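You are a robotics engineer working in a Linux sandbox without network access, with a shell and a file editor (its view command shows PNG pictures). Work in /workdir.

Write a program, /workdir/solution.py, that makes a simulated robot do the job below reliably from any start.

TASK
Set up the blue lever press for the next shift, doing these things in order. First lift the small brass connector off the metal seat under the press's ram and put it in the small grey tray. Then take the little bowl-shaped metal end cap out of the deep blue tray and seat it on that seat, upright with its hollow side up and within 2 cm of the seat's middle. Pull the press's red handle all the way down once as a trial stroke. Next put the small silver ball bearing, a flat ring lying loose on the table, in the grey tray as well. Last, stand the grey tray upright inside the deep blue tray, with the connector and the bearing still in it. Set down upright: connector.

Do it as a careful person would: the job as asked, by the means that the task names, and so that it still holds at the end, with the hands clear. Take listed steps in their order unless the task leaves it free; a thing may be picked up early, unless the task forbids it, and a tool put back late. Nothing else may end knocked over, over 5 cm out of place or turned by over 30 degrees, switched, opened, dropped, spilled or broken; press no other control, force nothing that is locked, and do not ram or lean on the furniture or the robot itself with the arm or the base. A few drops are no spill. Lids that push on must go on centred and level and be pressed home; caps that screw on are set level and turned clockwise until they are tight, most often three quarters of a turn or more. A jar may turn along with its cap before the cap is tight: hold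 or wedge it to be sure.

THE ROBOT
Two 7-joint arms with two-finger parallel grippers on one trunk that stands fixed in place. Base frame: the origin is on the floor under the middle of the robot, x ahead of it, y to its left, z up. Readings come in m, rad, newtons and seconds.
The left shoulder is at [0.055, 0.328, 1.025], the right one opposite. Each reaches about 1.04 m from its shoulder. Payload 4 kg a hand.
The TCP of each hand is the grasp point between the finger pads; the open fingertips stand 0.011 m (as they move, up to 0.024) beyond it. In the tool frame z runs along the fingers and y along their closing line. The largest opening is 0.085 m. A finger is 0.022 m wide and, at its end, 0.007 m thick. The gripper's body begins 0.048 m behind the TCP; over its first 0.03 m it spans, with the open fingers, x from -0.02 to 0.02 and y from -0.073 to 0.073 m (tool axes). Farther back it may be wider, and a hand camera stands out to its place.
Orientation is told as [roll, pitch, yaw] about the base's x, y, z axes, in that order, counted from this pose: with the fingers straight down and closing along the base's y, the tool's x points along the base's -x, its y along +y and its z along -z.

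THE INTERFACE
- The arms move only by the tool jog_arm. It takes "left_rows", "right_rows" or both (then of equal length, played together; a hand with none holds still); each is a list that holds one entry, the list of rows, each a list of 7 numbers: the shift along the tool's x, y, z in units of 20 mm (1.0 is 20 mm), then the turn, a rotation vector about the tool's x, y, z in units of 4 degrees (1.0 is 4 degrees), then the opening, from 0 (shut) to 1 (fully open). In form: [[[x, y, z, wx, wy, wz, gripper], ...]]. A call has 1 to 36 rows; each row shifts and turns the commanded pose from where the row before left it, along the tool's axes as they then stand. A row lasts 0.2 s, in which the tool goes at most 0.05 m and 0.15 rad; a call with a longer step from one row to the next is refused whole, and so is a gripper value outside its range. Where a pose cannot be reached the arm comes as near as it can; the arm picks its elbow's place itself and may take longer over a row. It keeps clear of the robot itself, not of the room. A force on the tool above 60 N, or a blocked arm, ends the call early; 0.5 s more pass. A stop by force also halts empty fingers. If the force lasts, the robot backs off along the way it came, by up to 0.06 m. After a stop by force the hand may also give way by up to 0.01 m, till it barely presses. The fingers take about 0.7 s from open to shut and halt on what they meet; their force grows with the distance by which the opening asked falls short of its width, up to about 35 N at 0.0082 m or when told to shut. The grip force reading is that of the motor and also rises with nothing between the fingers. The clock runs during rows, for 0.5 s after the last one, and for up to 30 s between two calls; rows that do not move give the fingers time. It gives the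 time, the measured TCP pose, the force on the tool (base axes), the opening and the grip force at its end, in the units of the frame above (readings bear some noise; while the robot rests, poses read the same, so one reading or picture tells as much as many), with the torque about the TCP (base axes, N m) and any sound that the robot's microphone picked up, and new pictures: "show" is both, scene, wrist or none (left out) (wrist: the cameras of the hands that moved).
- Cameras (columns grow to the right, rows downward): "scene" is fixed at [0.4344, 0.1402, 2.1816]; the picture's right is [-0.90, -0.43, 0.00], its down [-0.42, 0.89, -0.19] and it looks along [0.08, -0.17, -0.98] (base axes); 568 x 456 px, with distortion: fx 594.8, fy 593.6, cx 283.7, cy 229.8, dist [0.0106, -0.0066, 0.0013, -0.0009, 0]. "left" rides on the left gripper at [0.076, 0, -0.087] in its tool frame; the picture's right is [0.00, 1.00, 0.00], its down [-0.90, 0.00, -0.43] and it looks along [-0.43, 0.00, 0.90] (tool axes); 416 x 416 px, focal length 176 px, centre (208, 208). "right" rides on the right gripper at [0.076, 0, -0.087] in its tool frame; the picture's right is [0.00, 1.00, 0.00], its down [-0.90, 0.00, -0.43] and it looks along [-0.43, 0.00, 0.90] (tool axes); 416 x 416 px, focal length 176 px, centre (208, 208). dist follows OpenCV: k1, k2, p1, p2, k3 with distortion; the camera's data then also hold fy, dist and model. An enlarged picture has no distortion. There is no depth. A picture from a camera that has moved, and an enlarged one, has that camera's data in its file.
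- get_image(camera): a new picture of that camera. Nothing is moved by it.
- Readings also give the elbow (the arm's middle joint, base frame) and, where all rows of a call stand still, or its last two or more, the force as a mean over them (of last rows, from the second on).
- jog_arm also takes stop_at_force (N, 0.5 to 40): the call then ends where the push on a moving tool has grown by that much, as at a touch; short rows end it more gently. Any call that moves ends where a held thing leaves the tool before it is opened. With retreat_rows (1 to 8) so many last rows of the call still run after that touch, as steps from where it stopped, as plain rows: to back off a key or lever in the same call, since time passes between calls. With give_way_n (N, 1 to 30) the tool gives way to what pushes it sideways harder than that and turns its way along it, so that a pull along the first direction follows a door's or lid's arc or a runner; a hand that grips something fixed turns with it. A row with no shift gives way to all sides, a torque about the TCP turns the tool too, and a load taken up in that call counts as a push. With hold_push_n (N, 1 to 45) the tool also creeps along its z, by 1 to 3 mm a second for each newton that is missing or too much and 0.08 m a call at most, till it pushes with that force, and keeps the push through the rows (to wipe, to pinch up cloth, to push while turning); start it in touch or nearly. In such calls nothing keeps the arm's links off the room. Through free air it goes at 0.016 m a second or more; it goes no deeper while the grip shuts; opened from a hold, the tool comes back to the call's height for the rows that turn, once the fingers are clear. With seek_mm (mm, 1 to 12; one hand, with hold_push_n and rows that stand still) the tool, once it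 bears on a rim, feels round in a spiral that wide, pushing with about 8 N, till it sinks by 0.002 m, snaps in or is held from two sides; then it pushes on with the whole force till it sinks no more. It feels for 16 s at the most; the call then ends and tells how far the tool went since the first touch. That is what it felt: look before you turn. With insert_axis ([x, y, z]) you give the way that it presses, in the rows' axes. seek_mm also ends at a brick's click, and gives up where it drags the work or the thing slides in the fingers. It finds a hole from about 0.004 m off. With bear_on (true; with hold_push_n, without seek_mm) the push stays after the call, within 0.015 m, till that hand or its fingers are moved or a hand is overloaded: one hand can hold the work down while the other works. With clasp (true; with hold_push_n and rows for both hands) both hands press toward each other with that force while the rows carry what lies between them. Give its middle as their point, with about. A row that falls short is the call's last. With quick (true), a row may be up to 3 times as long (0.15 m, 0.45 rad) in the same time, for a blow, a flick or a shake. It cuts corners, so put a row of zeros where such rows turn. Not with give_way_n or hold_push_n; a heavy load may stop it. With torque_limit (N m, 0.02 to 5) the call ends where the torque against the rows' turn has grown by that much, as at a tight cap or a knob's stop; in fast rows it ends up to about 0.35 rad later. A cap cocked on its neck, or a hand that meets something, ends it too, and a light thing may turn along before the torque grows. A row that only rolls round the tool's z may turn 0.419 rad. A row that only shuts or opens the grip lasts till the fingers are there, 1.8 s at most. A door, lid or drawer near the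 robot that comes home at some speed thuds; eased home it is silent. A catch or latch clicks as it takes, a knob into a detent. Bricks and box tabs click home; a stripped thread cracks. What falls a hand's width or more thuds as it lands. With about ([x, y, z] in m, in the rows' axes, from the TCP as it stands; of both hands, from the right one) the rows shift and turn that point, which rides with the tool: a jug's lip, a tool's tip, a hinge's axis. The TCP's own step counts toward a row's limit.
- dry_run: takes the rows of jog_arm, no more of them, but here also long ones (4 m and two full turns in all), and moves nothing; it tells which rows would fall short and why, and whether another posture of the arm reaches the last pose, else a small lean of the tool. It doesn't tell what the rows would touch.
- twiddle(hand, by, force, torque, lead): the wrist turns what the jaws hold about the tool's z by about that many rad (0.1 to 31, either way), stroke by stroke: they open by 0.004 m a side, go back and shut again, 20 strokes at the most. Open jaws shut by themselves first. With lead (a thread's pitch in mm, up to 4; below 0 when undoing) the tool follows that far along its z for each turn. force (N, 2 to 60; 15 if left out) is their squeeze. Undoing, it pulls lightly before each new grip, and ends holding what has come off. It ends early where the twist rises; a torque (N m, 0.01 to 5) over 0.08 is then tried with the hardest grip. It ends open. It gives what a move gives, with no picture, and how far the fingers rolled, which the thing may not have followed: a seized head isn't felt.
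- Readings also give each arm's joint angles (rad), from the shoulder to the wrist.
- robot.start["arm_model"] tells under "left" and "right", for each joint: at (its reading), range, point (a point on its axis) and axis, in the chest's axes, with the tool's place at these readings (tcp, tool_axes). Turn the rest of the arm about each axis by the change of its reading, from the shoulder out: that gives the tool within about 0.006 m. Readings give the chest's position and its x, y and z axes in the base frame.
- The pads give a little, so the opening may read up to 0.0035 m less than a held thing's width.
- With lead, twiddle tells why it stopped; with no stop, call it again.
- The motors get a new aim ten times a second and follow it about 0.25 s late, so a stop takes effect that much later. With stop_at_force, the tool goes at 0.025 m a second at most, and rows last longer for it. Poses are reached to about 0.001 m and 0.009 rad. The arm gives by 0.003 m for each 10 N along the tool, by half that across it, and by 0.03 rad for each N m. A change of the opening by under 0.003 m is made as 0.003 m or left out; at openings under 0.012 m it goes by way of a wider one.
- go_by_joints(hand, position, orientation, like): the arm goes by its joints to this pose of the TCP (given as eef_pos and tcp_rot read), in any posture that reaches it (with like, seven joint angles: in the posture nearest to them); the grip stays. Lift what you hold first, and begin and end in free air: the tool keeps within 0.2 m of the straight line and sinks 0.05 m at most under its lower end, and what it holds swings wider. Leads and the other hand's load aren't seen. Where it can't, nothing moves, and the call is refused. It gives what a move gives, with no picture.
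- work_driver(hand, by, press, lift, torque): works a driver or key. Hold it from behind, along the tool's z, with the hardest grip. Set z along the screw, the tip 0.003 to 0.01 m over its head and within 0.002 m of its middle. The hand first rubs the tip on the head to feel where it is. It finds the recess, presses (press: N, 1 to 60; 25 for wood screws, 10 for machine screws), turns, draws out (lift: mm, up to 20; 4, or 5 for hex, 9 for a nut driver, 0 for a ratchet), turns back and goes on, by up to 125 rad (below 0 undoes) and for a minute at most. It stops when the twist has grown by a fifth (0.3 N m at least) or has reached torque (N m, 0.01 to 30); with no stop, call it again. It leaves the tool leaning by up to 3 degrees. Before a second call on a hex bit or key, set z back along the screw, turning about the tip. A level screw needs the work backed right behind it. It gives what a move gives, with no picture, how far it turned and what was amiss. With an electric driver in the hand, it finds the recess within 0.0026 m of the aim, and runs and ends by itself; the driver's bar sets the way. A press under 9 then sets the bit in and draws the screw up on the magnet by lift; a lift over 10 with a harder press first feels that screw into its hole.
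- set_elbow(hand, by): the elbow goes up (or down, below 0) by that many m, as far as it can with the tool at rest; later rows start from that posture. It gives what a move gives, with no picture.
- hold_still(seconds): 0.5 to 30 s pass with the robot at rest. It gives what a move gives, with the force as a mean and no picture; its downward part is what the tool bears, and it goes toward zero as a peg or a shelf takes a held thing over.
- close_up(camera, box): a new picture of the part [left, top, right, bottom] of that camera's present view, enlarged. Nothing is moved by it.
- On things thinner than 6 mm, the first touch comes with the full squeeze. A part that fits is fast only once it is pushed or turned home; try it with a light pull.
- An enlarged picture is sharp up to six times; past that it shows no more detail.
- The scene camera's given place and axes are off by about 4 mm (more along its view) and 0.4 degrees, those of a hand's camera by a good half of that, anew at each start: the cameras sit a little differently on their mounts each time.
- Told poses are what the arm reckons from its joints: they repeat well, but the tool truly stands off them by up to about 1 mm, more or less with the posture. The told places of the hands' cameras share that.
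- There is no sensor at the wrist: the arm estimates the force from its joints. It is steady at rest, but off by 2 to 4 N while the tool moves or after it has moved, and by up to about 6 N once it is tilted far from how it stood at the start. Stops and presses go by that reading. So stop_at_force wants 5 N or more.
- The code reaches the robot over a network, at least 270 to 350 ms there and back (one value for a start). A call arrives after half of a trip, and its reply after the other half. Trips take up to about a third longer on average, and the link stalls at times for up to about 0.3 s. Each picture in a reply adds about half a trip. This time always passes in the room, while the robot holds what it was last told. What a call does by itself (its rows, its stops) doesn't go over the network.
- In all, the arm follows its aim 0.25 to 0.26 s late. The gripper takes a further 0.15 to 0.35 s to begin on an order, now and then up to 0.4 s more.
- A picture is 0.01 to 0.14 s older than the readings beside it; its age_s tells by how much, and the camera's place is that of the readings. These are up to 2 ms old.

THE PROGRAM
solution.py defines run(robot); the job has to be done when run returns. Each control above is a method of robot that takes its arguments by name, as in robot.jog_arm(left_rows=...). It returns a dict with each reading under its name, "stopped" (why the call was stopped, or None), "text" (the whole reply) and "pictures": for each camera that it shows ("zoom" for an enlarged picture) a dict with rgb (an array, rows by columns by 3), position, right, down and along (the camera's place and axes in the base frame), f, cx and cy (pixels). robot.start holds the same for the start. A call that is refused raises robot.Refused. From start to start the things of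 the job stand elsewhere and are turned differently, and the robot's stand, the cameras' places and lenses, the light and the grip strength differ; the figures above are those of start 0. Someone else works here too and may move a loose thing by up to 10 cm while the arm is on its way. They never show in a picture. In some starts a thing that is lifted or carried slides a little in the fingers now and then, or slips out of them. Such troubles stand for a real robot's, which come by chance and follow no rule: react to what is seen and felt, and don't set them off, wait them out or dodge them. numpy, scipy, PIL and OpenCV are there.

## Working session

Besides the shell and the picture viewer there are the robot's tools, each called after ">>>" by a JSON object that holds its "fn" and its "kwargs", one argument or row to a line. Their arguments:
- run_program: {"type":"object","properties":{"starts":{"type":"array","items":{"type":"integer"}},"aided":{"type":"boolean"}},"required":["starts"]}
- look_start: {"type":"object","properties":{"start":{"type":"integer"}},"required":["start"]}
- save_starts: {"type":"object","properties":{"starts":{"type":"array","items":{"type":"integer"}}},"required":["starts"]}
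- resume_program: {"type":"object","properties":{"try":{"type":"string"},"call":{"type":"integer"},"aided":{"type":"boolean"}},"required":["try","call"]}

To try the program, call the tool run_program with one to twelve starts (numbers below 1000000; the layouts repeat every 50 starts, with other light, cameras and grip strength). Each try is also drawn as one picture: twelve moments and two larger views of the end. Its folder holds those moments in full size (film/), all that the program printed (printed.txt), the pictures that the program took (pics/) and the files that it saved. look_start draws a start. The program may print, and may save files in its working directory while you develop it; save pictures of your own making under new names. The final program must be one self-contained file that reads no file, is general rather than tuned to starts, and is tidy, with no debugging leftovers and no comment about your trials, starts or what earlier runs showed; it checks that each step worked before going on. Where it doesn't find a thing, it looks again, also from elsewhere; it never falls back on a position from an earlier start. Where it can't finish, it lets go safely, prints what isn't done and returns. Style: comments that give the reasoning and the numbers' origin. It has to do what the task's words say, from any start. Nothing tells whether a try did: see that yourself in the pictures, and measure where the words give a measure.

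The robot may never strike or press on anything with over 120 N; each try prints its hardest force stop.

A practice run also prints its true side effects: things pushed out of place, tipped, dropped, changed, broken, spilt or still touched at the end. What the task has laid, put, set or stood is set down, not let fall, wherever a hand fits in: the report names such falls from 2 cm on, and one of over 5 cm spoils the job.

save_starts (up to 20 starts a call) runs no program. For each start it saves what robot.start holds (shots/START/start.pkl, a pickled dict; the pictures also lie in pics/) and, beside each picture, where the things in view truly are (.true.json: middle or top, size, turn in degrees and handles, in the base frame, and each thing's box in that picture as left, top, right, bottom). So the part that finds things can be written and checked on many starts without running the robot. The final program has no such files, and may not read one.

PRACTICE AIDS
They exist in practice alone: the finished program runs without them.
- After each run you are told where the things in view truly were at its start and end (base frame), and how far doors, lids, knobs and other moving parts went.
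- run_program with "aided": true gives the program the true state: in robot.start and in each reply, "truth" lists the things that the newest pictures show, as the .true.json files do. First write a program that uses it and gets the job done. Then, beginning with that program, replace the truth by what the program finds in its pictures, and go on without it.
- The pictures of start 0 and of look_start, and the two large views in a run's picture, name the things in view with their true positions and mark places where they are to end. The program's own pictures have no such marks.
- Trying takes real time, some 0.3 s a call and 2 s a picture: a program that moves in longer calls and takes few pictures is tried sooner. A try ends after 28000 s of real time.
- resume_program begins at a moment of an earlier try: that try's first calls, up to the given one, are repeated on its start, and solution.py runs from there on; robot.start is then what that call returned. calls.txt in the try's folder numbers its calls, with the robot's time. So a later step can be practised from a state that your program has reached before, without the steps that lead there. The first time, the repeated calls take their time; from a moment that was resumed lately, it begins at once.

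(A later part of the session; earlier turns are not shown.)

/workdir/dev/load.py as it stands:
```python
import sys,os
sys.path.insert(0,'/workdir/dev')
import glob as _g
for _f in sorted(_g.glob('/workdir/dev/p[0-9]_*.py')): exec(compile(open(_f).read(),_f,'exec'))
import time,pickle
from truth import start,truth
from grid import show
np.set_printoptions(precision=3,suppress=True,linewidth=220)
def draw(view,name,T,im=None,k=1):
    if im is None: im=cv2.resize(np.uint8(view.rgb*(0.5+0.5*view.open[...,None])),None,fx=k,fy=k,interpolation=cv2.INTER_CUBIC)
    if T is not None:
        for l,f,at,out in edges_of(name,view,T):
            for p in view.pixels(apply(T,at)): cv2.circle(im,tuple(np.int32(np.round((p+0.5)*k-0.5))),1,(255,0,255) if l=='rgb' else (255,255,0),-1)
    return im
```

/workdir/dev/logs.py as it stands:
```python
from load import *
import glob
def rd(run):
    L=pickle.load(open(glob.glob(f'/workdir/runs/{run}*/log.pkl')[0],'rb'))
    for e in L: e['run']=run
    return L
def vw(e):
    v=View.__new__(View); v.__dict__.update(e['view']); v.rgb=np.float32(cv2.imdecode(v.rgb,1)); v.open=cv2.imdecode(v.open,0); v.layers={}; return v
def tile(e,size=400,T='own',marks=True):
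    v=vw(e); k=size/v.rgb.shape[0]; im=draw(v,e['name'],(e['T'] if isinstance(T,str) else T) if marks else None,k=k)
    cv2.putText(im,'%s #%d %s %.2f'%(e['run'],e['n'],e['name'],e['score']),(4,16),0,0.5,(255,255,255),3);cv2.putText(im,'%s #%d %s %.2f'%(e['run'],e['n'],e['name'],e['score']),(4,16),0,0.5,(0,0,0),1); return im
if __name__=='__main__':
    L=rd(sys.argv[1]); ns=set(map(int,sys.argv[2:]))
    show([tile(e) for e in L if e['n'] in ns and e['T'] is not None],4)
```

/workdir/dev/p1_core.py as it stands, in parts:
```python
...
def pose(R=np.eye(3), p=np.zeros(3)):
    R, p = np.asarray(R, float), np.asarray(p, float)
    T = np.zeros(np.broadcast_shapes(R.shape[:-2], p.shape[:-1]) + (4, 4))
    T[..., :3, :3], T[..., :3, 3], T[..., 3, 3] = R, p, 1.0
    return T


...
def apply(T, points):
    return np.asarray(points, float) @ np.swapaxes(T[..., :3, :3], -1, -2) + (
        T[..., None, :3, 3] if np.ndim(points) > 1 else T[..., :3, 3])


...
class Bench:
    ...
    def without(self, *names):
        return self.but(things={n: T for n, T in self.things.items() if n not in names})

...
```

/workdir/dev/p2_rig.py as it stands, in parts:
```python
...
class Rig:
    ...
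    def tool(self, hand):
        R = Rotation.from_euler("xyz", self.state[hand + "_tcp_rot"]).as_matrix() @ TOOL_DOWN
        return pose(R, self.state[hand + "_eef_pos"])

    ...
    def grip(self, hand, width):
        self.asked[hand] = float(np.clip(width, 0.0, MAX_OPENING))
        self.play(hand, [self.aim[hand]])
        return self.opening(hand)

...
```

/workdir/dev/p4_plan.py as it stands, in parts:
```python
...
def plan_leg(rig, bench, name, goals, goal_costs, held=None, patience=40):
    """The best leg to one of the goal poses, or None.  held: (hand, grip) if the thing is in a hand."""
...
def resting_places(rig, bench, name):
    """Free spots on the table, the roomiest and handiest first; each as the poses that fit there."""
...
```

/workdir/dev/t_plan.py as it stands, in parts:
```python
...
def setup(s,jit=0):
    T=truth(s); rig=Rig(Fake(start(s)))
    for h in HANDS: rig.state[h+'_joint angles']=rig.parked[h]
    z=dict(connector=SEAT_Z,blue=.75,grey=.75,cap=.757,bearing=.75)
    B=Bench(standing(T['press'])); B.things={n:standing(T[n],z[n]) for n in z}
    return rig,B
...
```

>>> {"fn": "run_program", "kwargs": {
  "starts": [4,5,2],
  "aided": true
}}

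```text
start 4: the program ran to its end; ended at 489 s after 216 calls; force stops 0; side effects: none; picture: runs/018_start4/film.png
truly, at the start (base frame, m): hose connector middle [0.82, -0.212, 0.828], turned -45.0 degrees; ball bearing tray inside top [0.674, 0.291, 0.757], turned 4.0 degrees; end cap middle [0.479, 0.035, 0.765], turned 20.0 degrees; lever press nest top [0.82, -0.212, 0.81], turned -135.0 degrees; lever press handle middle [0.776, -0.224, 1.313], turned to -0.0 degrees (shut 0.0, open 80.0); ball bearing middle [0.646, -0.088, 0.753], turned 130.0 degrees; ball bearing tray middle [0.674, 0.291, 0.772], turned 4.0 degrees; end cap tray inside top [0.47, 0.062, 0.757], turned 22.0 degrees; end cap tray middle [0.47, 0.062, 0.805], turned 22.0 degrees
truly, at the end (base frame, m): hose connector middle [0.487, 0.048, 0.782], turned -78.0 degrees; ball bearing tray inside top [0.489, 0.072, 0.764], turned 22.0 degrees; end cap middle [0.82, -0.212, 0.818], turned -103.0 degrees; lever press nest top [0.82, -0.212, 0.81], turned -135.0 degrees; lever press handle middle [0.776, -0.224, 1.313], turned to -0.0 degrees (shut 0.0, open 80.0); ball bearing middle [0.531, 0.091, 0.767], turned 177.0 degrees; ball bearing tray middle [0.489, 0.072, 0.779], turned 22.0 degrees; end cap tray inside top [0.47, 0.062, 0.757], turned 22.0 degrees
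truly, parts that move: lever press handle turns from 0 (shut) to 80 (open) degrees: -0 at the start, -0 to 76.6 on the way, -0 at the end; lever press ram slides from 0 (shut) to 80 (open) mm: -0 at the start, -0 to 76.6 on the way, 0 at the end
0.8 -0.9  0.2]
#171 t395 [656s] put bearing left lean 20u cost 1.4 final True
   #175 t404 see grey      leftz  s0.64 v0.42 [0.6756 0.2934 0.75  ] err   1.6   2.4 yaw 0.2 dz 0
   #177 t410 jog_arm left [0.7178, 0.2972, 0.7947] F [0.2, 0.7, -0.2] op 0.0216 
   #178 t413 jog_arm left [0.7184, 0.2968, 0.7853] F [-0.4, 0.1, 0.9] op 0.0216 stopped in row 9 (left hand): the force on the tool changed by as much as was asked; the commanded pose now lies on the row's line, as far along as th
   #182 t418 see bearing   leftz  s0.69 v1.00 [0.7223 0.2987 0.757 ] err   2.3   2.7 dz 0
#182 t418 [701s] take grey left lean 0d cost 2.3 final True
   #187 t427 see grey      leftz  s0.56 v0.95 [0.6732 0.2943 0.75  ] err  -0.8   3.3 yaw 0.2 dz 0
   #190 t432 see grey      leftz  s0.45 v0.80 [0.6734 0.2939 0.75  ] err  -0.6   2.9 yaw 0.1 dz 0
   #192 t436 jog_arm left [0.5972, 0.2883, 0.8074] F [0.1, 0.0, 1.1] op 0.0364 
   #193 shut: 0.0168 [-0.7 -0.6  1. ]
#194 t439 [730s] put grey left lean 0d cost 2.3 final True
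   #197 t446 see blue      leftz  s0.75 v0.45 [0.469  0.0655 0.75  ] err  -1.0   3.5 yaw 0.6 dz 0
   #198 t446 see grey      leftz  s0.57 v0.49 [0.4889 0.0744 0.8873] err  -0.1   2.4 yaw 0.2 dz 1
   in hand: slid [ 0.5923 -1.126  -1.996 ] err [ 0.5397  2.0096 -0.7141] tilt 0
   #200 t455 jog_arm left [0.4178, 0.0465, 0.8268] F [-1.2, -0.1, -1.3] op 0.0168 
   #201 t458 jog_arm left [0.4175, 0.0462, 0.8144] F [-0.8, -1.2, 0.7] op 0.0168 
   #205 t464 see grey      leftz  s0.57 v0.93 [0.4883 0.0733 0.757 ] err  -0.7   1.3 yaw 0.4 dz 0
   #206 t464 see connector leftz  s0.46 v1.00 [0.4872 0.0503 0.764 ] err   0.2   2.3 dz 0
   #206 t464 see connector leftz  s0.28 v1.00 [0.4788 0.0546 0.7765] err  -8.2   6.6 (fallen model) dz 12
   #207 t464 see bearing   leftz  s0.69 v1.00 [0.5305 0.094  0.764 ] err  -0.5   3.0 dz 0
#212 t485 [806s] find grey
   #213 t485 see grey      scenez s0.72 v1.00 [0.4888 0.0753 0.757 ] err  -0.2   3.3 yaw 0.2 dz 0
#213 t485 [807s] find connector
   #214 t485 see connector scenez s0.49 v1.00 [0.4876 0.0523 0.764 ] err   0.6   4.3 dz 0
#214 t485 [809s] find cap
   #215 t485 see cap       scenez s0.49 v1.00 [ 0.8226 -0.2091  0.81  ] err   2.6   2.9 dz 0
   #215 t485 see cap       scenez s0.62 v1.00 [ 0.8211 -0.208   0.826 ] err   1.1   4.0 (fallen model) dz 16
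#215 t485 [811s] find bearing
   #216 t485 see bearing   scenez s0.74 v1.00 [0.5317 0.0953 0.764 ] err   0.7   4.3 dz 0
#216 t485 [814s] withdraw 
The press is set up.
END #216 t485 [814s]

start 5: the program ran to its end; ended at 560 s after 241 calls; force stops 0; side effects: none; picture: runs/018_start5/film.png
truly, at the start (base frame, m): hose connector middle [0.82, -0.283, 0.828], turned -45.0 degrees; ball bearing tray inside top [0.705, 0.227, 0.757], turned 115.0 degrees; end cap middle [0.41, -0.217, 0.765], turned -98.0 degrees; lever press nest top [0.82, -0.283, 0.81], turned -135.0 degrees; lever press handle middle [0.776, -0.294, 1.313], turned to -0.0 degrees (shut 0.0, open 80.0); ball bearing middle [0.727, -0.093, 0.753], turned -123.0 degrees; ball bearing tray middle [0.705, 0.227, 0.772], turned 115.0 degrees; end cap tray inside top [0.438, -0.221, 0.757], turned -96.0 degrees; end cap tray middle [0.438, -0.221, 0.805], turned -96.0 degrees
truly, at the end (base frame, m): hose connector middle [0.458, -0.243, 0.782], turned -33.0 degrees; ball bearing tray inside top [0.436, -0.244, 0.764], turned 85.0 degrees; end cap middle [0.822, -0.284, 0.818], turned 33.0 degrees; lever press nest top [0.82, -0.283, 0.81], turned -135.0 degrees; lever press handle middle [0.776, -0.294, 1.313], turned to -0.0 degrees (shut 0.0, open 80.0); ball bearing middle [0.431, -0.29, 0.767], turned -158.0 degrees; ball bearing tray middle [0.436, -0.244, 0.779], turned 85.0 degrees; end cap tray inside top [0.438, -0.221, 0.757], turned -95.0 degrees
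truly, parts that move: lever press handle turns from 0 (shut) to 80 (open) degrees: -0 at the start, -0 to 76.3 on the way, -0 at the end; lever press ram slides from 0 (shut) to 80 (open) mm: -0 at the start, -0 to 76.3 on the way, 0 at the end
 leftz  s0.70 v0.44 [0.7032 0.2239 0.75  ] err  -1.8  -3.1 yaw -0.1 dz 0
   #200 t478 jog_arm left [0.7212, 0.1854, 0.7945] F [-0.8, 0.0, 1.9] op 0.0213 
   #201 t481 jog_arm left [0.7213, 0.185, 0.7853] F [-2.0, 1.1, 7.2] op 0.0213 
   #205 t487 see bearing   leftz  s0.68 v1.00 [0.722 0.182 0.757] err  -2.0  -3.0 dz 0
#205 t487 [762s] take grey left lean 0d cost 2.3 final True
   #210 t498 see grey      scene  s0.70 v0.52 [0.7097 0.2344 0.75  ] err   4.7   7.4 yaw -1.0 dz 0
a tray has been moved; looking again
#210 t498 [778s] withdraw 
#210 t498 [778s] take grey left lean 0d cost 2.2 final True
   #214 t504 see grey      leftz  s0.63 v0.91 [0.7013 0.2253 0.75  ] err  -3.7  -1.7 yaw -0.2 dz 0
   #217 t509 see grey      leftz  s0.54 v0.80 [0.7015 0.2253 0.75  ] err  -3.5  -1.7 yaw -0.3 dz 0
   #219 t514 jog_arm left [0.6692, 0.2949, 0.8076] F [-0.9, 0.6, 1.3] op 0.0359 
   #220 shut: 0.0169 [-2.9  1.5  1.3]
#221 t517 [802s] put grey left lean 0d cost 2.2 final True
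   #225 t528 see blue      leftz  s0.75 v0.44 [ 0.4345 -0.2217  0.75  ] err  -3.5  -0.7 yaw -0.7 dz 0
   #226 t528 see grey      leftz  s0.55 v0.49 [ 0.4347 -0.2374  0.8873] err  -3.3  -0.4 yaw -0.3 dz 0
   in hand: slid [ 0.7124  0.971  -1.9995] err [-3.1417 -0.357  -1.7318] tilt 0
   #228 t537 jog_arm left [0.4384, -0.1668, 0.8268] F [-0.8, 0.8, -0.7] op 0.0169 
   #229 t540 jog_arm left [0.4386, -0.1675, 0.8149] F [-1.0, 2.6, 1.5] op 0.0169 
   #233 t546 see grey      leftz  s0.52 v0.94 [ 0.435  -0.2427  0.757 ] err  -1.0   1.3 yaw -0.3 dz 0
   #234 t546 see connector leftz  s0.43 v1.00 [ 0.4546 -0.242   0.764 ] err  -3.4   1.0 dz 0
   #234 t546 see connector leftz  s0.32 v1.00 [ 0.4475 -0.2364  0.7765] err -10.5   6.6 (fallen model) dz 12
   #235 t546 see bearing   leftz  s0.70 v1.00 [ 0.4272 -0.2884  0.764 ] err  -3.8   1.6 dz 0
#237 t555 [873s] find grey
   #238 t555 see grey      scenez s0.55 v1.00 [ 0.4336 -0.2359  0.757 ] err  -2.4   8.1 yaw -0.5 dz 0
#238 t555 [875s] find connector
   #239 t555 see connector scenez s0.42 v1.00 [ 0.4566 -0.2352  0.764 ] err  -1.4   7.8 dz 0
#239 t555 [877s] find cap
   #240 t555 see cap       scenez s0.48 v0.99 [ 0.8217 -0.2796  0.81  ] err  -0.3   4.4 dz 0
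   #240 t555 see cap       scenez s0.51 v0.97 [ 0.821  -0.2779  0.826 ] err  -1.0   6.1 (fallen model) dz 16
#240 t555 [879s] find bearing
   #241 t555 see bearing   scenez s0.74 v1.00 [ 0.4291 -0.2817  0.764 ] err  -1.9   8.3 dz 0
#241 t555 [882s] withdraw 
The press is set up.
END #241 t555 [882s]

start 2: the program ran to its end; ended at 515 s after 239 calls; force stops 0; side effects: none; picture: runs/018_start2/film.png
truly, at the start (base frame, m): hose connector middle [0.82, -0.212, 0.828], turned -45.0 degrees; ball bearing tray inside top [0.894, 0.135, 0.757], turned -119.0 degrees; end cap middle [0.427, -0.106, 0.765], turned -137.0 degrees; lever press nest top [0.82, -0.212, 0.81], turned -135.0 degrees; lever press handle middle [0.776, -0.224, 1.313], turned to -0.0 degrees (shut 0.0, open 80.0); ball bearing middle [0.65, 0.192, 0.753], turned -20.0 degrees; ball bearing tray middle [0.894, 0.135, 0.772], turned -119.0 degrees; end cap tray inside top [0.446, -0.127, 0.757], turned -134.0 degrees; end cap tray middle [0.446, -0.127, 0.805], turned -134.0 degrees
truly, at the end (base frame, m): hose connector middle [0.416, -0.128, 0.782], turned 122.0 degrees; ball bearing tray inside top [0.431, -0.144, 0.764], turned 46.0 degrees; end cap middle [0.82, -0.212, 0.818], turned 143.0 degrees; lever press nest top [0.82, -0.212, 0.81], turned -135.0 degrees; lever press handle middle [0.776, -0.224, 1.313], turned to -0.0 degrees (shut 0.0, open 80.0); ball bearing middle [0.446, -0.16, 0.767], turned -140.0 degrees; ball bearing tray middle [0.431, -0.144, 0.779], turned 46.0 degrees; end cap tray inside top [0.446, -0.127, 0.757], turned -134.0 degrees
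truly, parts that move: lever press handle turns from 0 (shut) to 80 (open) degrees: -0 at the start, -0 to 76.2 on the way, -0 at the end; lever press ram slides from 0 (shut) to 80 (open) mm: -0 at the start, -0 to 76.2 on the way, 0 at the end
8 [856s] hunt connector
   #220 t481 see connector scenez s0.26 v1.00 [ 0.4459 -0.1568  0.764 ] err  29.9 -28.8 dz 0
   #220 t481 see connector scenez s0.28 v0.76 [ 0.259  -0.1518  0.7625] err -157.0 -23.8 (fallen model) dz -2
   #221 t481 see connector scenez s0.28 v1.00 [ 0.4455 -0.1568  0.764 ] err  29.5 -28.8 dz 0
   #221 t481 see connector scenez s0.28 v0.73 [ 0.4201 -0.1258  0.7765] err   4.1   2.2 (fallen model) dz 12
   #222 t481 see connector scenez s0.27 v1.00 [ 0.4461 -0.1565  0.764 ] err  30.1 -28.5 dz 0
   #222 t481 see connector scenez s0.28 v0.60 [ 0.4215 -0.3082  0.7625] err   5.5 -180.2 (fallen model) dz -2
   #223 t481 see connector scenez s0.28 v1.00 [ 0.4462 -0.1566  0.764 ] err  30.2 -28.6 dz 0
   #223 t481 see connector scenez s0.29 v0.70 [ 0.4202 -0.1254  0.7765] err   4.2   2.6 (fallen model) dz 12
   #224 t481 see connector scenez s0.27 v1.00 [ 0.4461 -0.1563  0.764 ] err  30.1 -28.3 dz 0
   #224 t481 see connector scenez s0.28 v0.87 [ 0.4236 -0.1246  0.7765] err   7.6   3.4 (fallen model) dz 12
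   #225 t481 see connector scenez s0.17 v0.73 [ 0.412  -0.1133  0.764 ] err  -4.0  14.7 dz 0
   #225 t481 see connector scenez s0.41 v0.48 [ 0.4203 -0.1187  0.7765] err   4.3   9.3 (fallen model) dz 12
#225 t481 [882s] find bearing
   #226 t481 see bearing   scenez s0.18 v0.29 [ 0.4165 -0.1202  0.764 ] err -29.5  39.8 dz 0
#226 t481 [884s] hunt bearing
   #228 t481 see bearing   scenez s0.72 v1.00 [ 0.4451 -0.158   0.764 ] err  -0.9   2.0 dz 0
#228 t481 [894s] take connector right lean 103d cost 6.2 final False
   #233 t504 see connector rightz s0.50 v1.00 [ 0.4131 -0.1263  0.764 ] err  -2.9   1.7 dz 0
the connector has been moved; looking again
#233 t504 [912s] withdraw 
#235 t511 [920s] find grey
   #236 t511 see grey      scenez s0.52 v1.00 [ 0.4311 -0.1414  0.757 ] err   0.1   2.6 yaw -0.1 dz 0
#236 t511 [921s] find connector
   #237 t511 see connector scenez s0.43 v1.00 [ 0.4155 -0.1264  0.764 ] err  -0.5   1.6 dz 0
   #237 t511 see connector scenez s0.29 v1.00 [ 0.4189 -0.118   0.7765] err   2.9  10.0 (fallen model) dz 12
#237 t511 [923s] find cap
   #238 t511 see cap       scenez s0.50 v1.00 [ 0.8189 -0.2107  0.81  ] err  -1.1   1.3 dz 0
   #238 t511 see cap       scenez s0.54 v1.00 [ 0.8184 -0.2084  0.826 ] err  -1.6   3.6 (fallen model) dz 16
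#238 t511 [926s] find bearing
   #239 t511 see bearing   scenez s0.72 v1.00 [ 0.4452 -0.158   0.764 ] err  -0.8   2.0 dz 0
#239 t511 [929s] withdraw 
The press is set up.
END #239 t511 [929s]
```

```bash
cd /workdir/dev; cp ../solution.py bak2/solution_018.py; grep -v "jog_arm" ../runs/018_start2/printed.txt | cut -c1-150 | sed -n '/stroke/,/hunt connector/p' | head -70; grep -h "looking again" ../runs/018*/printed.txt
```

```text
#115 t255 [487s] stroke 
   #131 t293 see seat      leftz  s0.60 v0.81 [ 0.8205 -0.2137  0.    ] err   0.5  -1.7
   #132 t293 see cap       leftz  s0.40 v1.00 [ 0.8202 -0.2124  0.81  ] err   0.2  -1.4 dz 0
   #144 shut: 0.0275 [-0.4  3.2  5.6]
#160 t374 [680s] find cap
#160 t374 [680s] peek [ 0.8205 -0.2137  0.81  ]
   #164 t379 see seat      leftz  s0.62 v0.81 [ 0.821  -0.2144  0.    ] err   1.0  -2.4
   #165 t379 see cap       leftz  s0.49 v1.00 [ 0.8201 -0.2138  0.81  ] err   0.1  -1.8 dz 0
   #165 t379 see cap       leftz  s0.49 v1.00 [ 0.818 -0.212  0.826] err  -2.0   0.0 (fallen model) dz 16
#165 t379 [695s] take bearing left lean 10u cost 0.4 final True
   #172 t394 see bearing   leftz  s0.73 v1.00 [0.6506 0.1918 0.75  ] err   0.6  -0.2 dz 0
   #175 t399 see bearing   leftz  s0.74 v1.00 [0.6509 0.1916 0.75  ] err   0.9  -0.4 dz 0
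   #178 shut: 0.0216 [-0.2 -2.7  0.4]
#179 t406 [737s] put bearing left lean 10u cost 0.4 final True
   #182 t410 see grey      leftz  s0.68 v0.64 [0.6057 0.0662 0.75  ] err   0.7   0.2 yaw 0.0 dz 0
   #189 t424 see bearing   leftz  s0.74 v1.00 [0.6156 0.0859 0.757 ] err   0.6  -0.1 dz 0
#189 t424 [771s] take grey left lean 0d cost 2.5 final True
   #193 t428 see grey      leftz  s0.67 v0.93 [0.6055 0.067  0.75  ] err   0.5   1.0 yaw 0.2 dz 0
   #196 t433 see grey      leftz  s0.61 v0.81 [0.6055 0.0665 0.75  ] err   0.5   0.5 yaw 0.0 dz 0
   #199 shut: 0.0172 [-0.3 -1.5  0.7]
#200 t440 [798s] put grey left lean 0d cost 2.5 final True
   #204 t450 see blue      leftz  s0.76 v0.45 [ 0.4467 -0.1293  0.75  ] err   0.7  -2.3 yaw -0.1 dz 0
   #205 t450 see grey      leftz  s0.51 v0.50 [ 0.4293 -0.1414  0.8866] err   0.3  -1.4 yaw 0.3 dz 1
   in hand: slid [ 0.9794 -0.042  -1.9959] err [-0.34   -1.4717 -1.3901] tilt 0
   #212 t468 see grey      leftz  s0.67 v0.94 [ 0.4318 -0.1453  0.757 ] err   0.8  -1.3 yaw -0.2 dz 0
   #213 t468 see connector leftz  s0.15 v1.00 [ 0.4515 -0.1609  0.764 ] err  35.5 -32.9 dz 0
   #214 t468 see bearing   leftz  s0.12 v1.00 [ 0.4218 -0.1314  0.764 ] err -24.2  28.6 dz 0
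#214 t468 [855s] find connector
#215 t468 [856s] hunt connector
the right hand was stopped: stopped in row 22 (right hand): the held thing left the tool; the commanded pose is now the measured one; looking again
the connector has been moved; looking again
the cap is not where it was; looking again
the right hand was stopped: stopped in row 4 (right hand): the held thing left the tool; the commanded pose is now the measured one; looking again
the cap has been moved; looking again
the grip on the bearing missed; looking again
a tray has been moved; looking again
```

View /workdir/runs/018_start2/film.png

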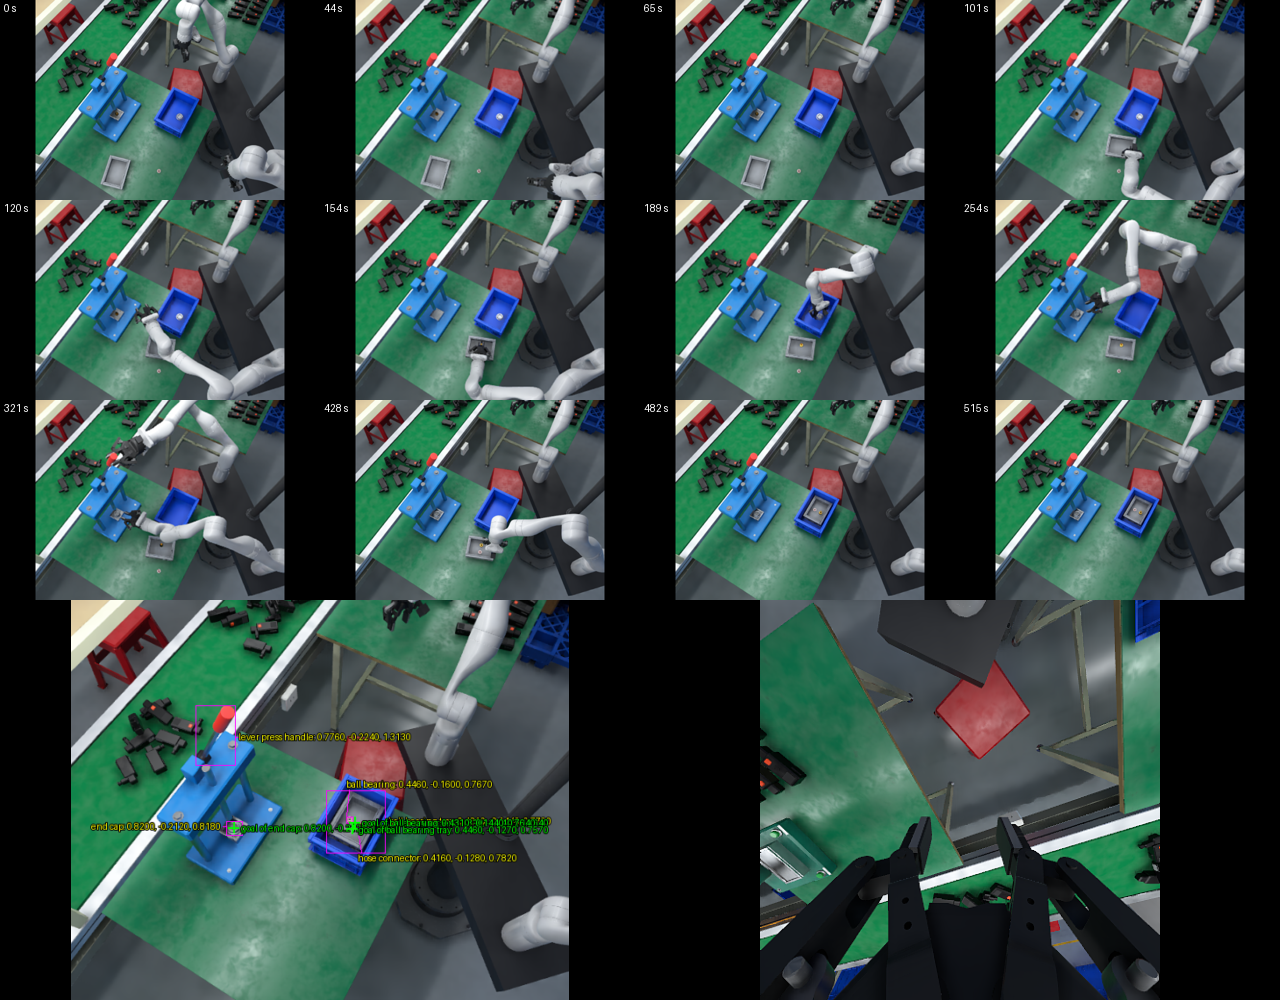

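```bash
cd /workdir/dev; python logs.py 018_start2 220 221 223 225 233 237 213 228; for s in 4 5; do echo == $s; grep -v "jog_arm" ../runs/018_start$s/printed.txt | cut -c1-150 | grep -B7 -A9 "looking again"; done
```

```text
== 4
   #40 shut: 0.0116 [ 2.1 -0.2 -1.3]
#41 t98 [154s] put connector left lean 60u cost 3.2 final True
   #44 t106 see grey      leftz  s0.55 v0.36 [0.6739 0.2918 0.75  ] err  -0.1   0.8 yaw 1.4 dz 0
   #51 t120 see connector leftz  s0.47 v1.00 [0.6659 0.27   0.757 ] err   0.9   1.0 dz 0
#51 t120 [193s] take cap right lean 10u cost 4.4 final False
   #60 t144 see cap       rightz s0.63 v1.00 [0.4769 0.0359 0.757 ] err  -2.1   0.9 dz 0
   #64 t150 see cap       rightz s0.05 v0.98 [ 0.5561 -0.0402  0.75  ] err 171.1 -91.2 dz -7
the cap is not where it was; looking again
#64 t150 [234s] withdraw 
#65 t154 [241s] find cap
   #66 t154 see cap       scenez s0.00 v0.00 [ 0.4294 -0.0016  0.757 ] err  44.4 -52.6 dz 0
#66 t154 [243s] hunt cap
   #72 t170 see cap       scenez s0.65 v1.00 [0.3854 0.0541 0.757 ] err   0.4   3.1 dz 0
   #72 t170 see cap       scenez s0.48 v1.00 [0.3852 0.0545 0.773 ] err   0.2   3.5 (fallen model) dz 16
#72 t170 [281s] take cap right lean 20u cost 4.8 final False
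   #77 t183 see cap       rightz s0.62 v1.00 [0.3854 0.051  0.757 ] err   0.4  -0.0 dz 0
   #80 t190 see cap       rightz s0.55 v1.00 [0.3852 0.0505 0.757 ] err   0.2  -0.5 dz 0
== 5
#45 t112 [172s] put connector right lean 60u cost 2.3 final True
   #49 t122 see grey      rightz s0.46 v0.29 [0.7044 0.2289 0.75  ] err  -0.6   1.9 yaw -0.3 dz 0
   #56 t138 see connector rightz s0.40 v1.00 [0.7236 0.2411 0.757 ] err  -0.4   2.1 dz 0
#56 t138 [216s] take cap right lean 10u cost 3.7 final False
   #64 t154 see cap       rightz s0.68 v1.00 [ 0.4078 -0.2156  0.757 ] err  -2.2   1.4 dz 0
   #67 t160 see cap       rightz s0.58 v1.00 [ 0.4084 -0.2155  0.757 ] err  -1.6   1.5 dz 0
   #70 shut: 0.0372 [ 1.1 -1.3  4.1]
the right hand was stopped: stopped in row 4 (right hand): the held thing left the tool; the commanded pose is now the measured one; looking again
#71 t169 [259s] withdraw 
#73 t174 [264s] find cap
   #74 t174 see cap       scenez s0.17 v0.42 [ 0.4109 -0.1945  0.757 ] err   4.9  23.5 dz 0
#74 t174 [267s] hunt cap
   #78 t181 see cap       scenez s0.64 v1.00 [ 0.4053 -0.2092  0.757 ] err  -0.7   8.8 dz 0
#78 t181 [279s] take cap right lean 10u cost 3.9 final False
   #83 t191 see cap       rightz s0.67 v1.00 [ 0.4046 -0.2166  0.757 ] err  -1.4   1.4 dz 0
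   #87 t198 see cap       rightz s0.56 v0.46 [ 0.3963 -0.2849  0.757 ] err  -1.7   0.1 dz 0
   #87 t198 see cap       rightz s0.49 v0.50 [ 0.3965 -0.2814  0.773 ] err  -1.5   3.6 (fallen model) dz 16
the cap has been moved; looking again
#87 t198 [306s] withdraw 
#88 t203 [316s] take cap right lean 55u cost 4.9 final True
   #97 t227 see cap       rightz s0.66 v1.00 [ 0.3985 -0.285   0.757 ] err   0.5  -0.0 dz 0
   #100 t234 see cap       rightz s0.66 v1.00 [ 0.3986 -0.2852  0.757 ] err   0.6  -0.2 dz 0
   #103 shut: 0.0377 [-1.8 -3.6  1.6]
#104 t243 [396s] put cap right lean 55u cost 4.9 final True
   #108 t254 see seat      rightz s0.49 v0.75 [ 0.821  -0.2799  0.    ] err   1.0   3.1
   #109 t254 see cap       rightz s0.65 v0.84 [ 0.748  -0.2858  0.8721] err   0.0   2.2 dz 2
   in hand: slid [ 0.3815  1.8228 -0.9948] err [0.2815 2.2276 1.1024] tilt 0
--
#161 t400 [630s] peek [ 0.8174 -0.2835  0.81  ]
   #164 t405 see seat      leftz  s0.62 v0.79 [ 0.8162 -0.2832  0.    ] err  -3.8  -0.2
   #165 t405 see cap       leftz  s0.46 v1.00 [ 0.8178 -0.284   0.81  ] err  -4.2  -0.0 dz 0
#165 t405 [642s] take bearing left lean 20u cost 2.4 final True
   #170 t417 see bearing   leftz  s0.72 v1.00 [ 0.7257 -0.0952  0.75  ] err  -1.3  -2.2 dz 0
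   #173 t422 see bearing   leftz  s0.73 v1.00 [ 0.7258 -0.0953  0.75  ] err  -1.2  -2.3 dz 0
   #176 shut: 0.0000 [-1.6  0.3  1.7]
the grip on the bearing missed; looking again
#176 t429 [670s] withdraw 
#178 t432 [675s] find bearing
   #179 t432 see bearing   scenez s0.00 v0.00 [ 0.6841 -0.1219  0.75  ] err -49.9 -29.9 dz 0
#179 t432 [676s] hunt bearing
   #183 t440 see bearing   scenez s0.72 v1.00 [ 0.7355 -0.0864  0.75  ] err   1.5   5.6 dz 0
   #183 t440 see bearing   scenez s0.13 v0.73 [ 0.8286 -0.2527  0.81  ] err  94.6 -160.7 dz 60
#183 t440 [690s] take bearing left lean 20u cost 2.6 final True
   #188 t453 see bearing   leftz  s0.71 v1.00 [ 0.7332 -0.0939  0.75  ] err  -0.8  -1.9 dz 0
   #191 t458 see bearing   leftz  s0.71 v1.00 [ 0.7331 -0.094   0.75  ] err  -0.9  -2.0 dz 0
   #194 shut: 0.0213 [-1.1  0.7  1.7]
#195 t466 [723s] put bearing left lean 20u cost 2.6 final True
   #198 t472 see grey      leftz  s0.70 v0.44 [0.7032 0.2239 0.75  ] err  -1.8  -3.1 yaw -0.1 dz 0
   #205 t487 see bearing   leftz  s0.68 v1.00 [0.722 0.182 0.757] err  -2.0  -3.0 dz 0
#205 t487 [762s] take grey left lean 0d cost 2.3 final True
   #210 t498 see grey      scene  s0.70 v0.52 [0.7097 0.2344 0.75  ] err   4.7   7.4 yaw -1.0 dz 0
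a tray has been moved; looking again
#210 t498 [778s] withdraw 
#210 t498 [778s] take grey left lean 0d cost 2.2 final True
   #214 t504 see grey      leftz  s0.63 v0.91 [0.7013 0.2253 0.75  ] err  -3.7  -1.7 yaw -0.2 dz 0
   #217 t509 see grey      leftz  s0.54 v0.80 [0.7015 0.2253 0.75  ] err  -3.5  -1.7 yaw -0.3 dz 0
   #220 shut: 0.0169 [-2.9  1.5  1.3]
#221 t517 [802s] put grey left lean 0d cost 2.2 final True
   #225 t528 see blue      leftz  s0.75 v0.44 [ 0.4345 -0.2217  0.75  ] err  -3.5  -0.7 yaw -0.7 dz 0
   #226 t528 see grey      leftz  s0.55 v0.49 [ 0.4347 -0.2374  0.8873] err  -3.3  -0.4 yaw -0.3 dz 0
   in hand: slid [ 0.7124  0.971  -1.9995] err [-3.1417 -0.357  -1.7318] tilt 0
```

View /workdir/m.png

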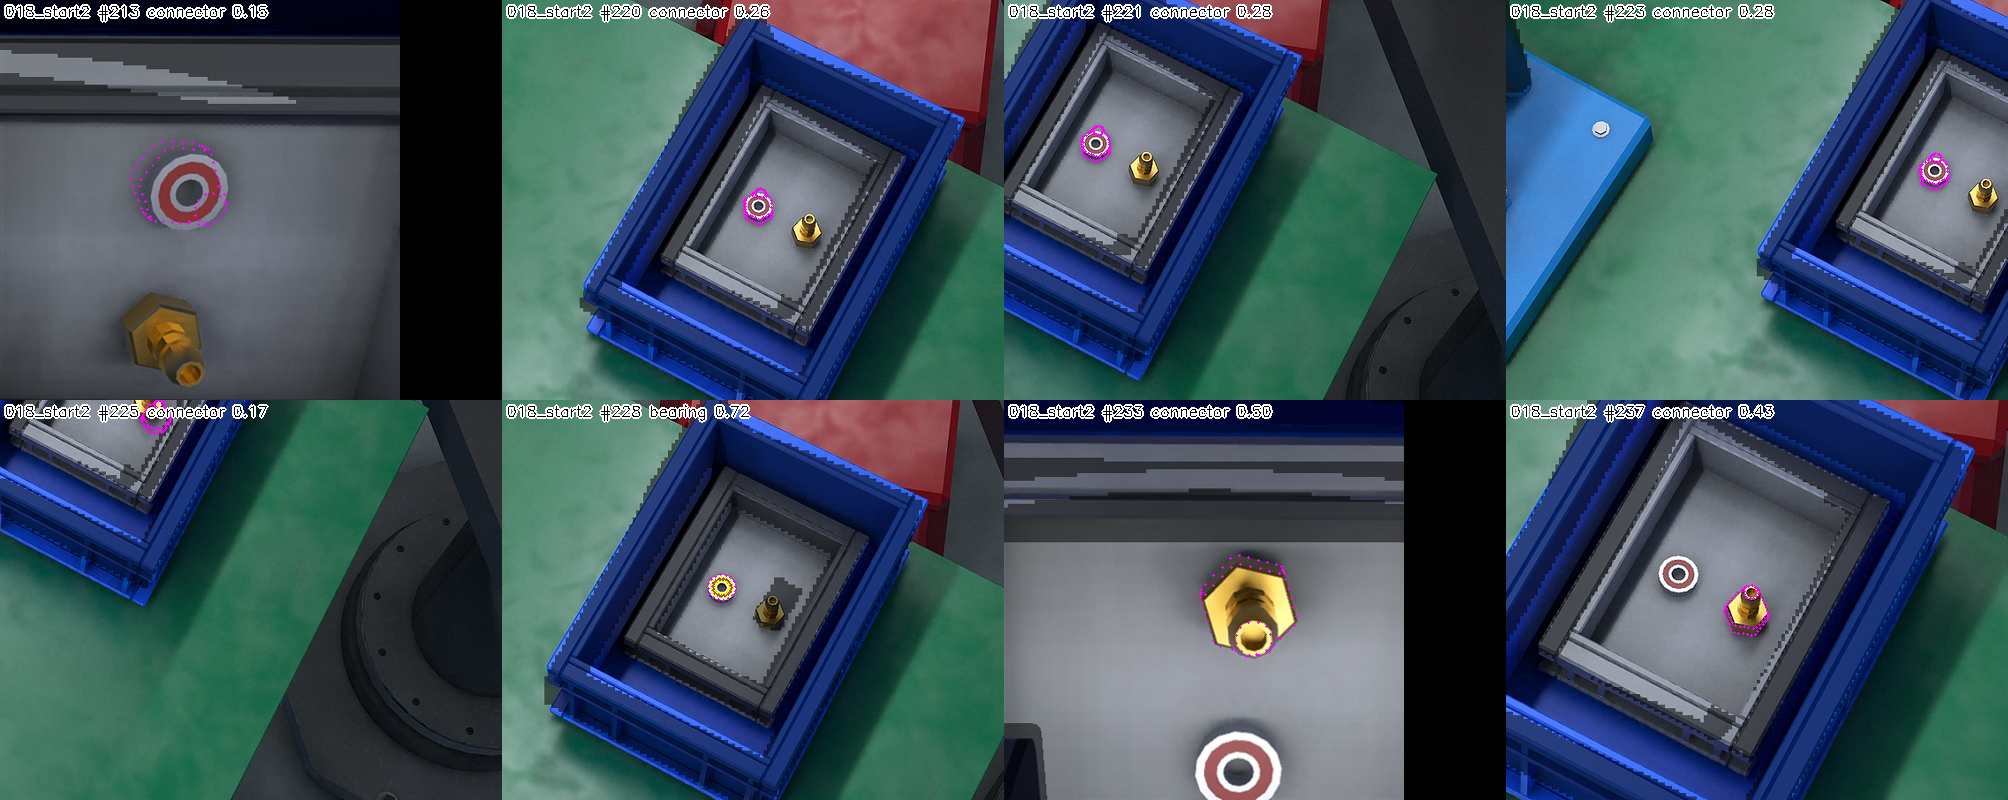

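```bash
cd /workdir/dev; grep -A6 "#173 " ../runs/018_start5/printed.txt | cut -c1-200; grep -A5 "#191 " ../runs/018_start5/printed.txt | cut -c1-200; sed -n '172,179p' ../runs/018_start5/calls.txt | cut -c1-200; python logs.py 018_start5 170 173 188 191 87 100
cat > t_map.py <<'EOF'
from t_plan import *
for s in map(int,sys.argv[1:]):
    rig,B=setup(s); B=B.without('connector'); out=['start %d'%s]
    stops=np.concatenate(list(itertools.islice(resting_places(rig,B,'cap'),2)))
    for y in np.linspace(-0.053,0.053,7):
        row=''
        for x in np.linspace(-0.088,0.088,11):
            B.things['cap']=pose(B.press[:3,:3],apply(B.things['blue'],[x,y,0.007]))
            L=plan_leg(rig,B,'cap',stops,0.0,None,12)
            row+=' %2.0f'%np.degrees(np.arccos(-L.grip.tool[2,2])) if L else ' ..'
        out.append(row)
    print('\n'.join(out),flush=True)
EOF
(python t_map.py 4 & python t_map.py 0; wait)
```

```text
   #173 t422 see bearing   leftz  s0.73 v1.00 [ 0.7258 -0.0953  0.75  ] err  -1.2  -2.3 dz 0
   #175 t427 jog_arm left [0.724, -0.0937, 0.7775] F [0.2, 1.7, 2.2] op 0.0421 
   #176 t429 jog_arm left [0.7233, -0.0946, 0.7812] F [-1.6, 0.3, 1.7] op 0.0 stopped in row 1 (left hand): the held thing left the tool; the commanded pose is now the measured one
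   #176 shut: 0.0000 [-1.6  0.3  1.7]
the grip on the bearing missed; looking again
#176 t429 [670s] withdraw 
#178 t432 [675s] find bearing
   #191 t458 see bearing   leftz  s0.71 v1.00 [ 0.7331 -0.094   0.75  ] err  -0.9  -2.0 dz 0
   #193 t462 jog_arm left [0.7309, -0.0915, 0.7778] F [-1.1, 0.6, 1.5] op 0.0421 
   #194 shut: 0.0213 [-1.1  0.7  1.7]
#195 t466 [723s] put bearing left lean 20u cost 2.6 final True
   #198 t472 see grey      leftz  s0.70 v0.44 [0.7032 0.2239 0.75  ] err  -1.8  -3.1 yaw -0.1 dz 0
   #200 t478 jog_arm left [0.7212, 0.1854, 0.7945] F [-0.8, 0.0, 1.9] op 0.0213 
172 422.3 s jog_arm
173 422.7 s close_up
174 424.9 s jog_arm
175 426.6 s jog_arm
176 428.6 s jog_arm
177 430.2 s jog_arm
178 431.9 s jog_arm
179 432.4 s close_up
start 0
 .. .. .. .. .. .. .. .. .. .. ..
 .. 40 30 20 10 10 10 20 20 30 ..
 .. 20 20 10 10 10 10 10 20 20 ..
 ..  0  0  0  0  0  0  0  0  0 ..
 .. 20 20 10 10 10 10 10 20 20 ..
 .. 40 30 10 10 10 10 20 20 40 ..
 .. .. .. .. .. .. .. .. .. .. ..
start 4
 .. .. .. .. .. .. .. .. .. .. ..
 .. 45 30 10 10 10 10 20 30 40 ..
 .. 20 20 10 10 10 10 10 20 20 ..
 ..  0  0  0  0  0  0  0  0  0 ..
 .. 20 20 10 10 10 10 10 20 20 ..
 .. 40 30 20 10 10 10 10 30 45 ..
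 .. .. .. .. .. .. .. .. .. .. ..
```

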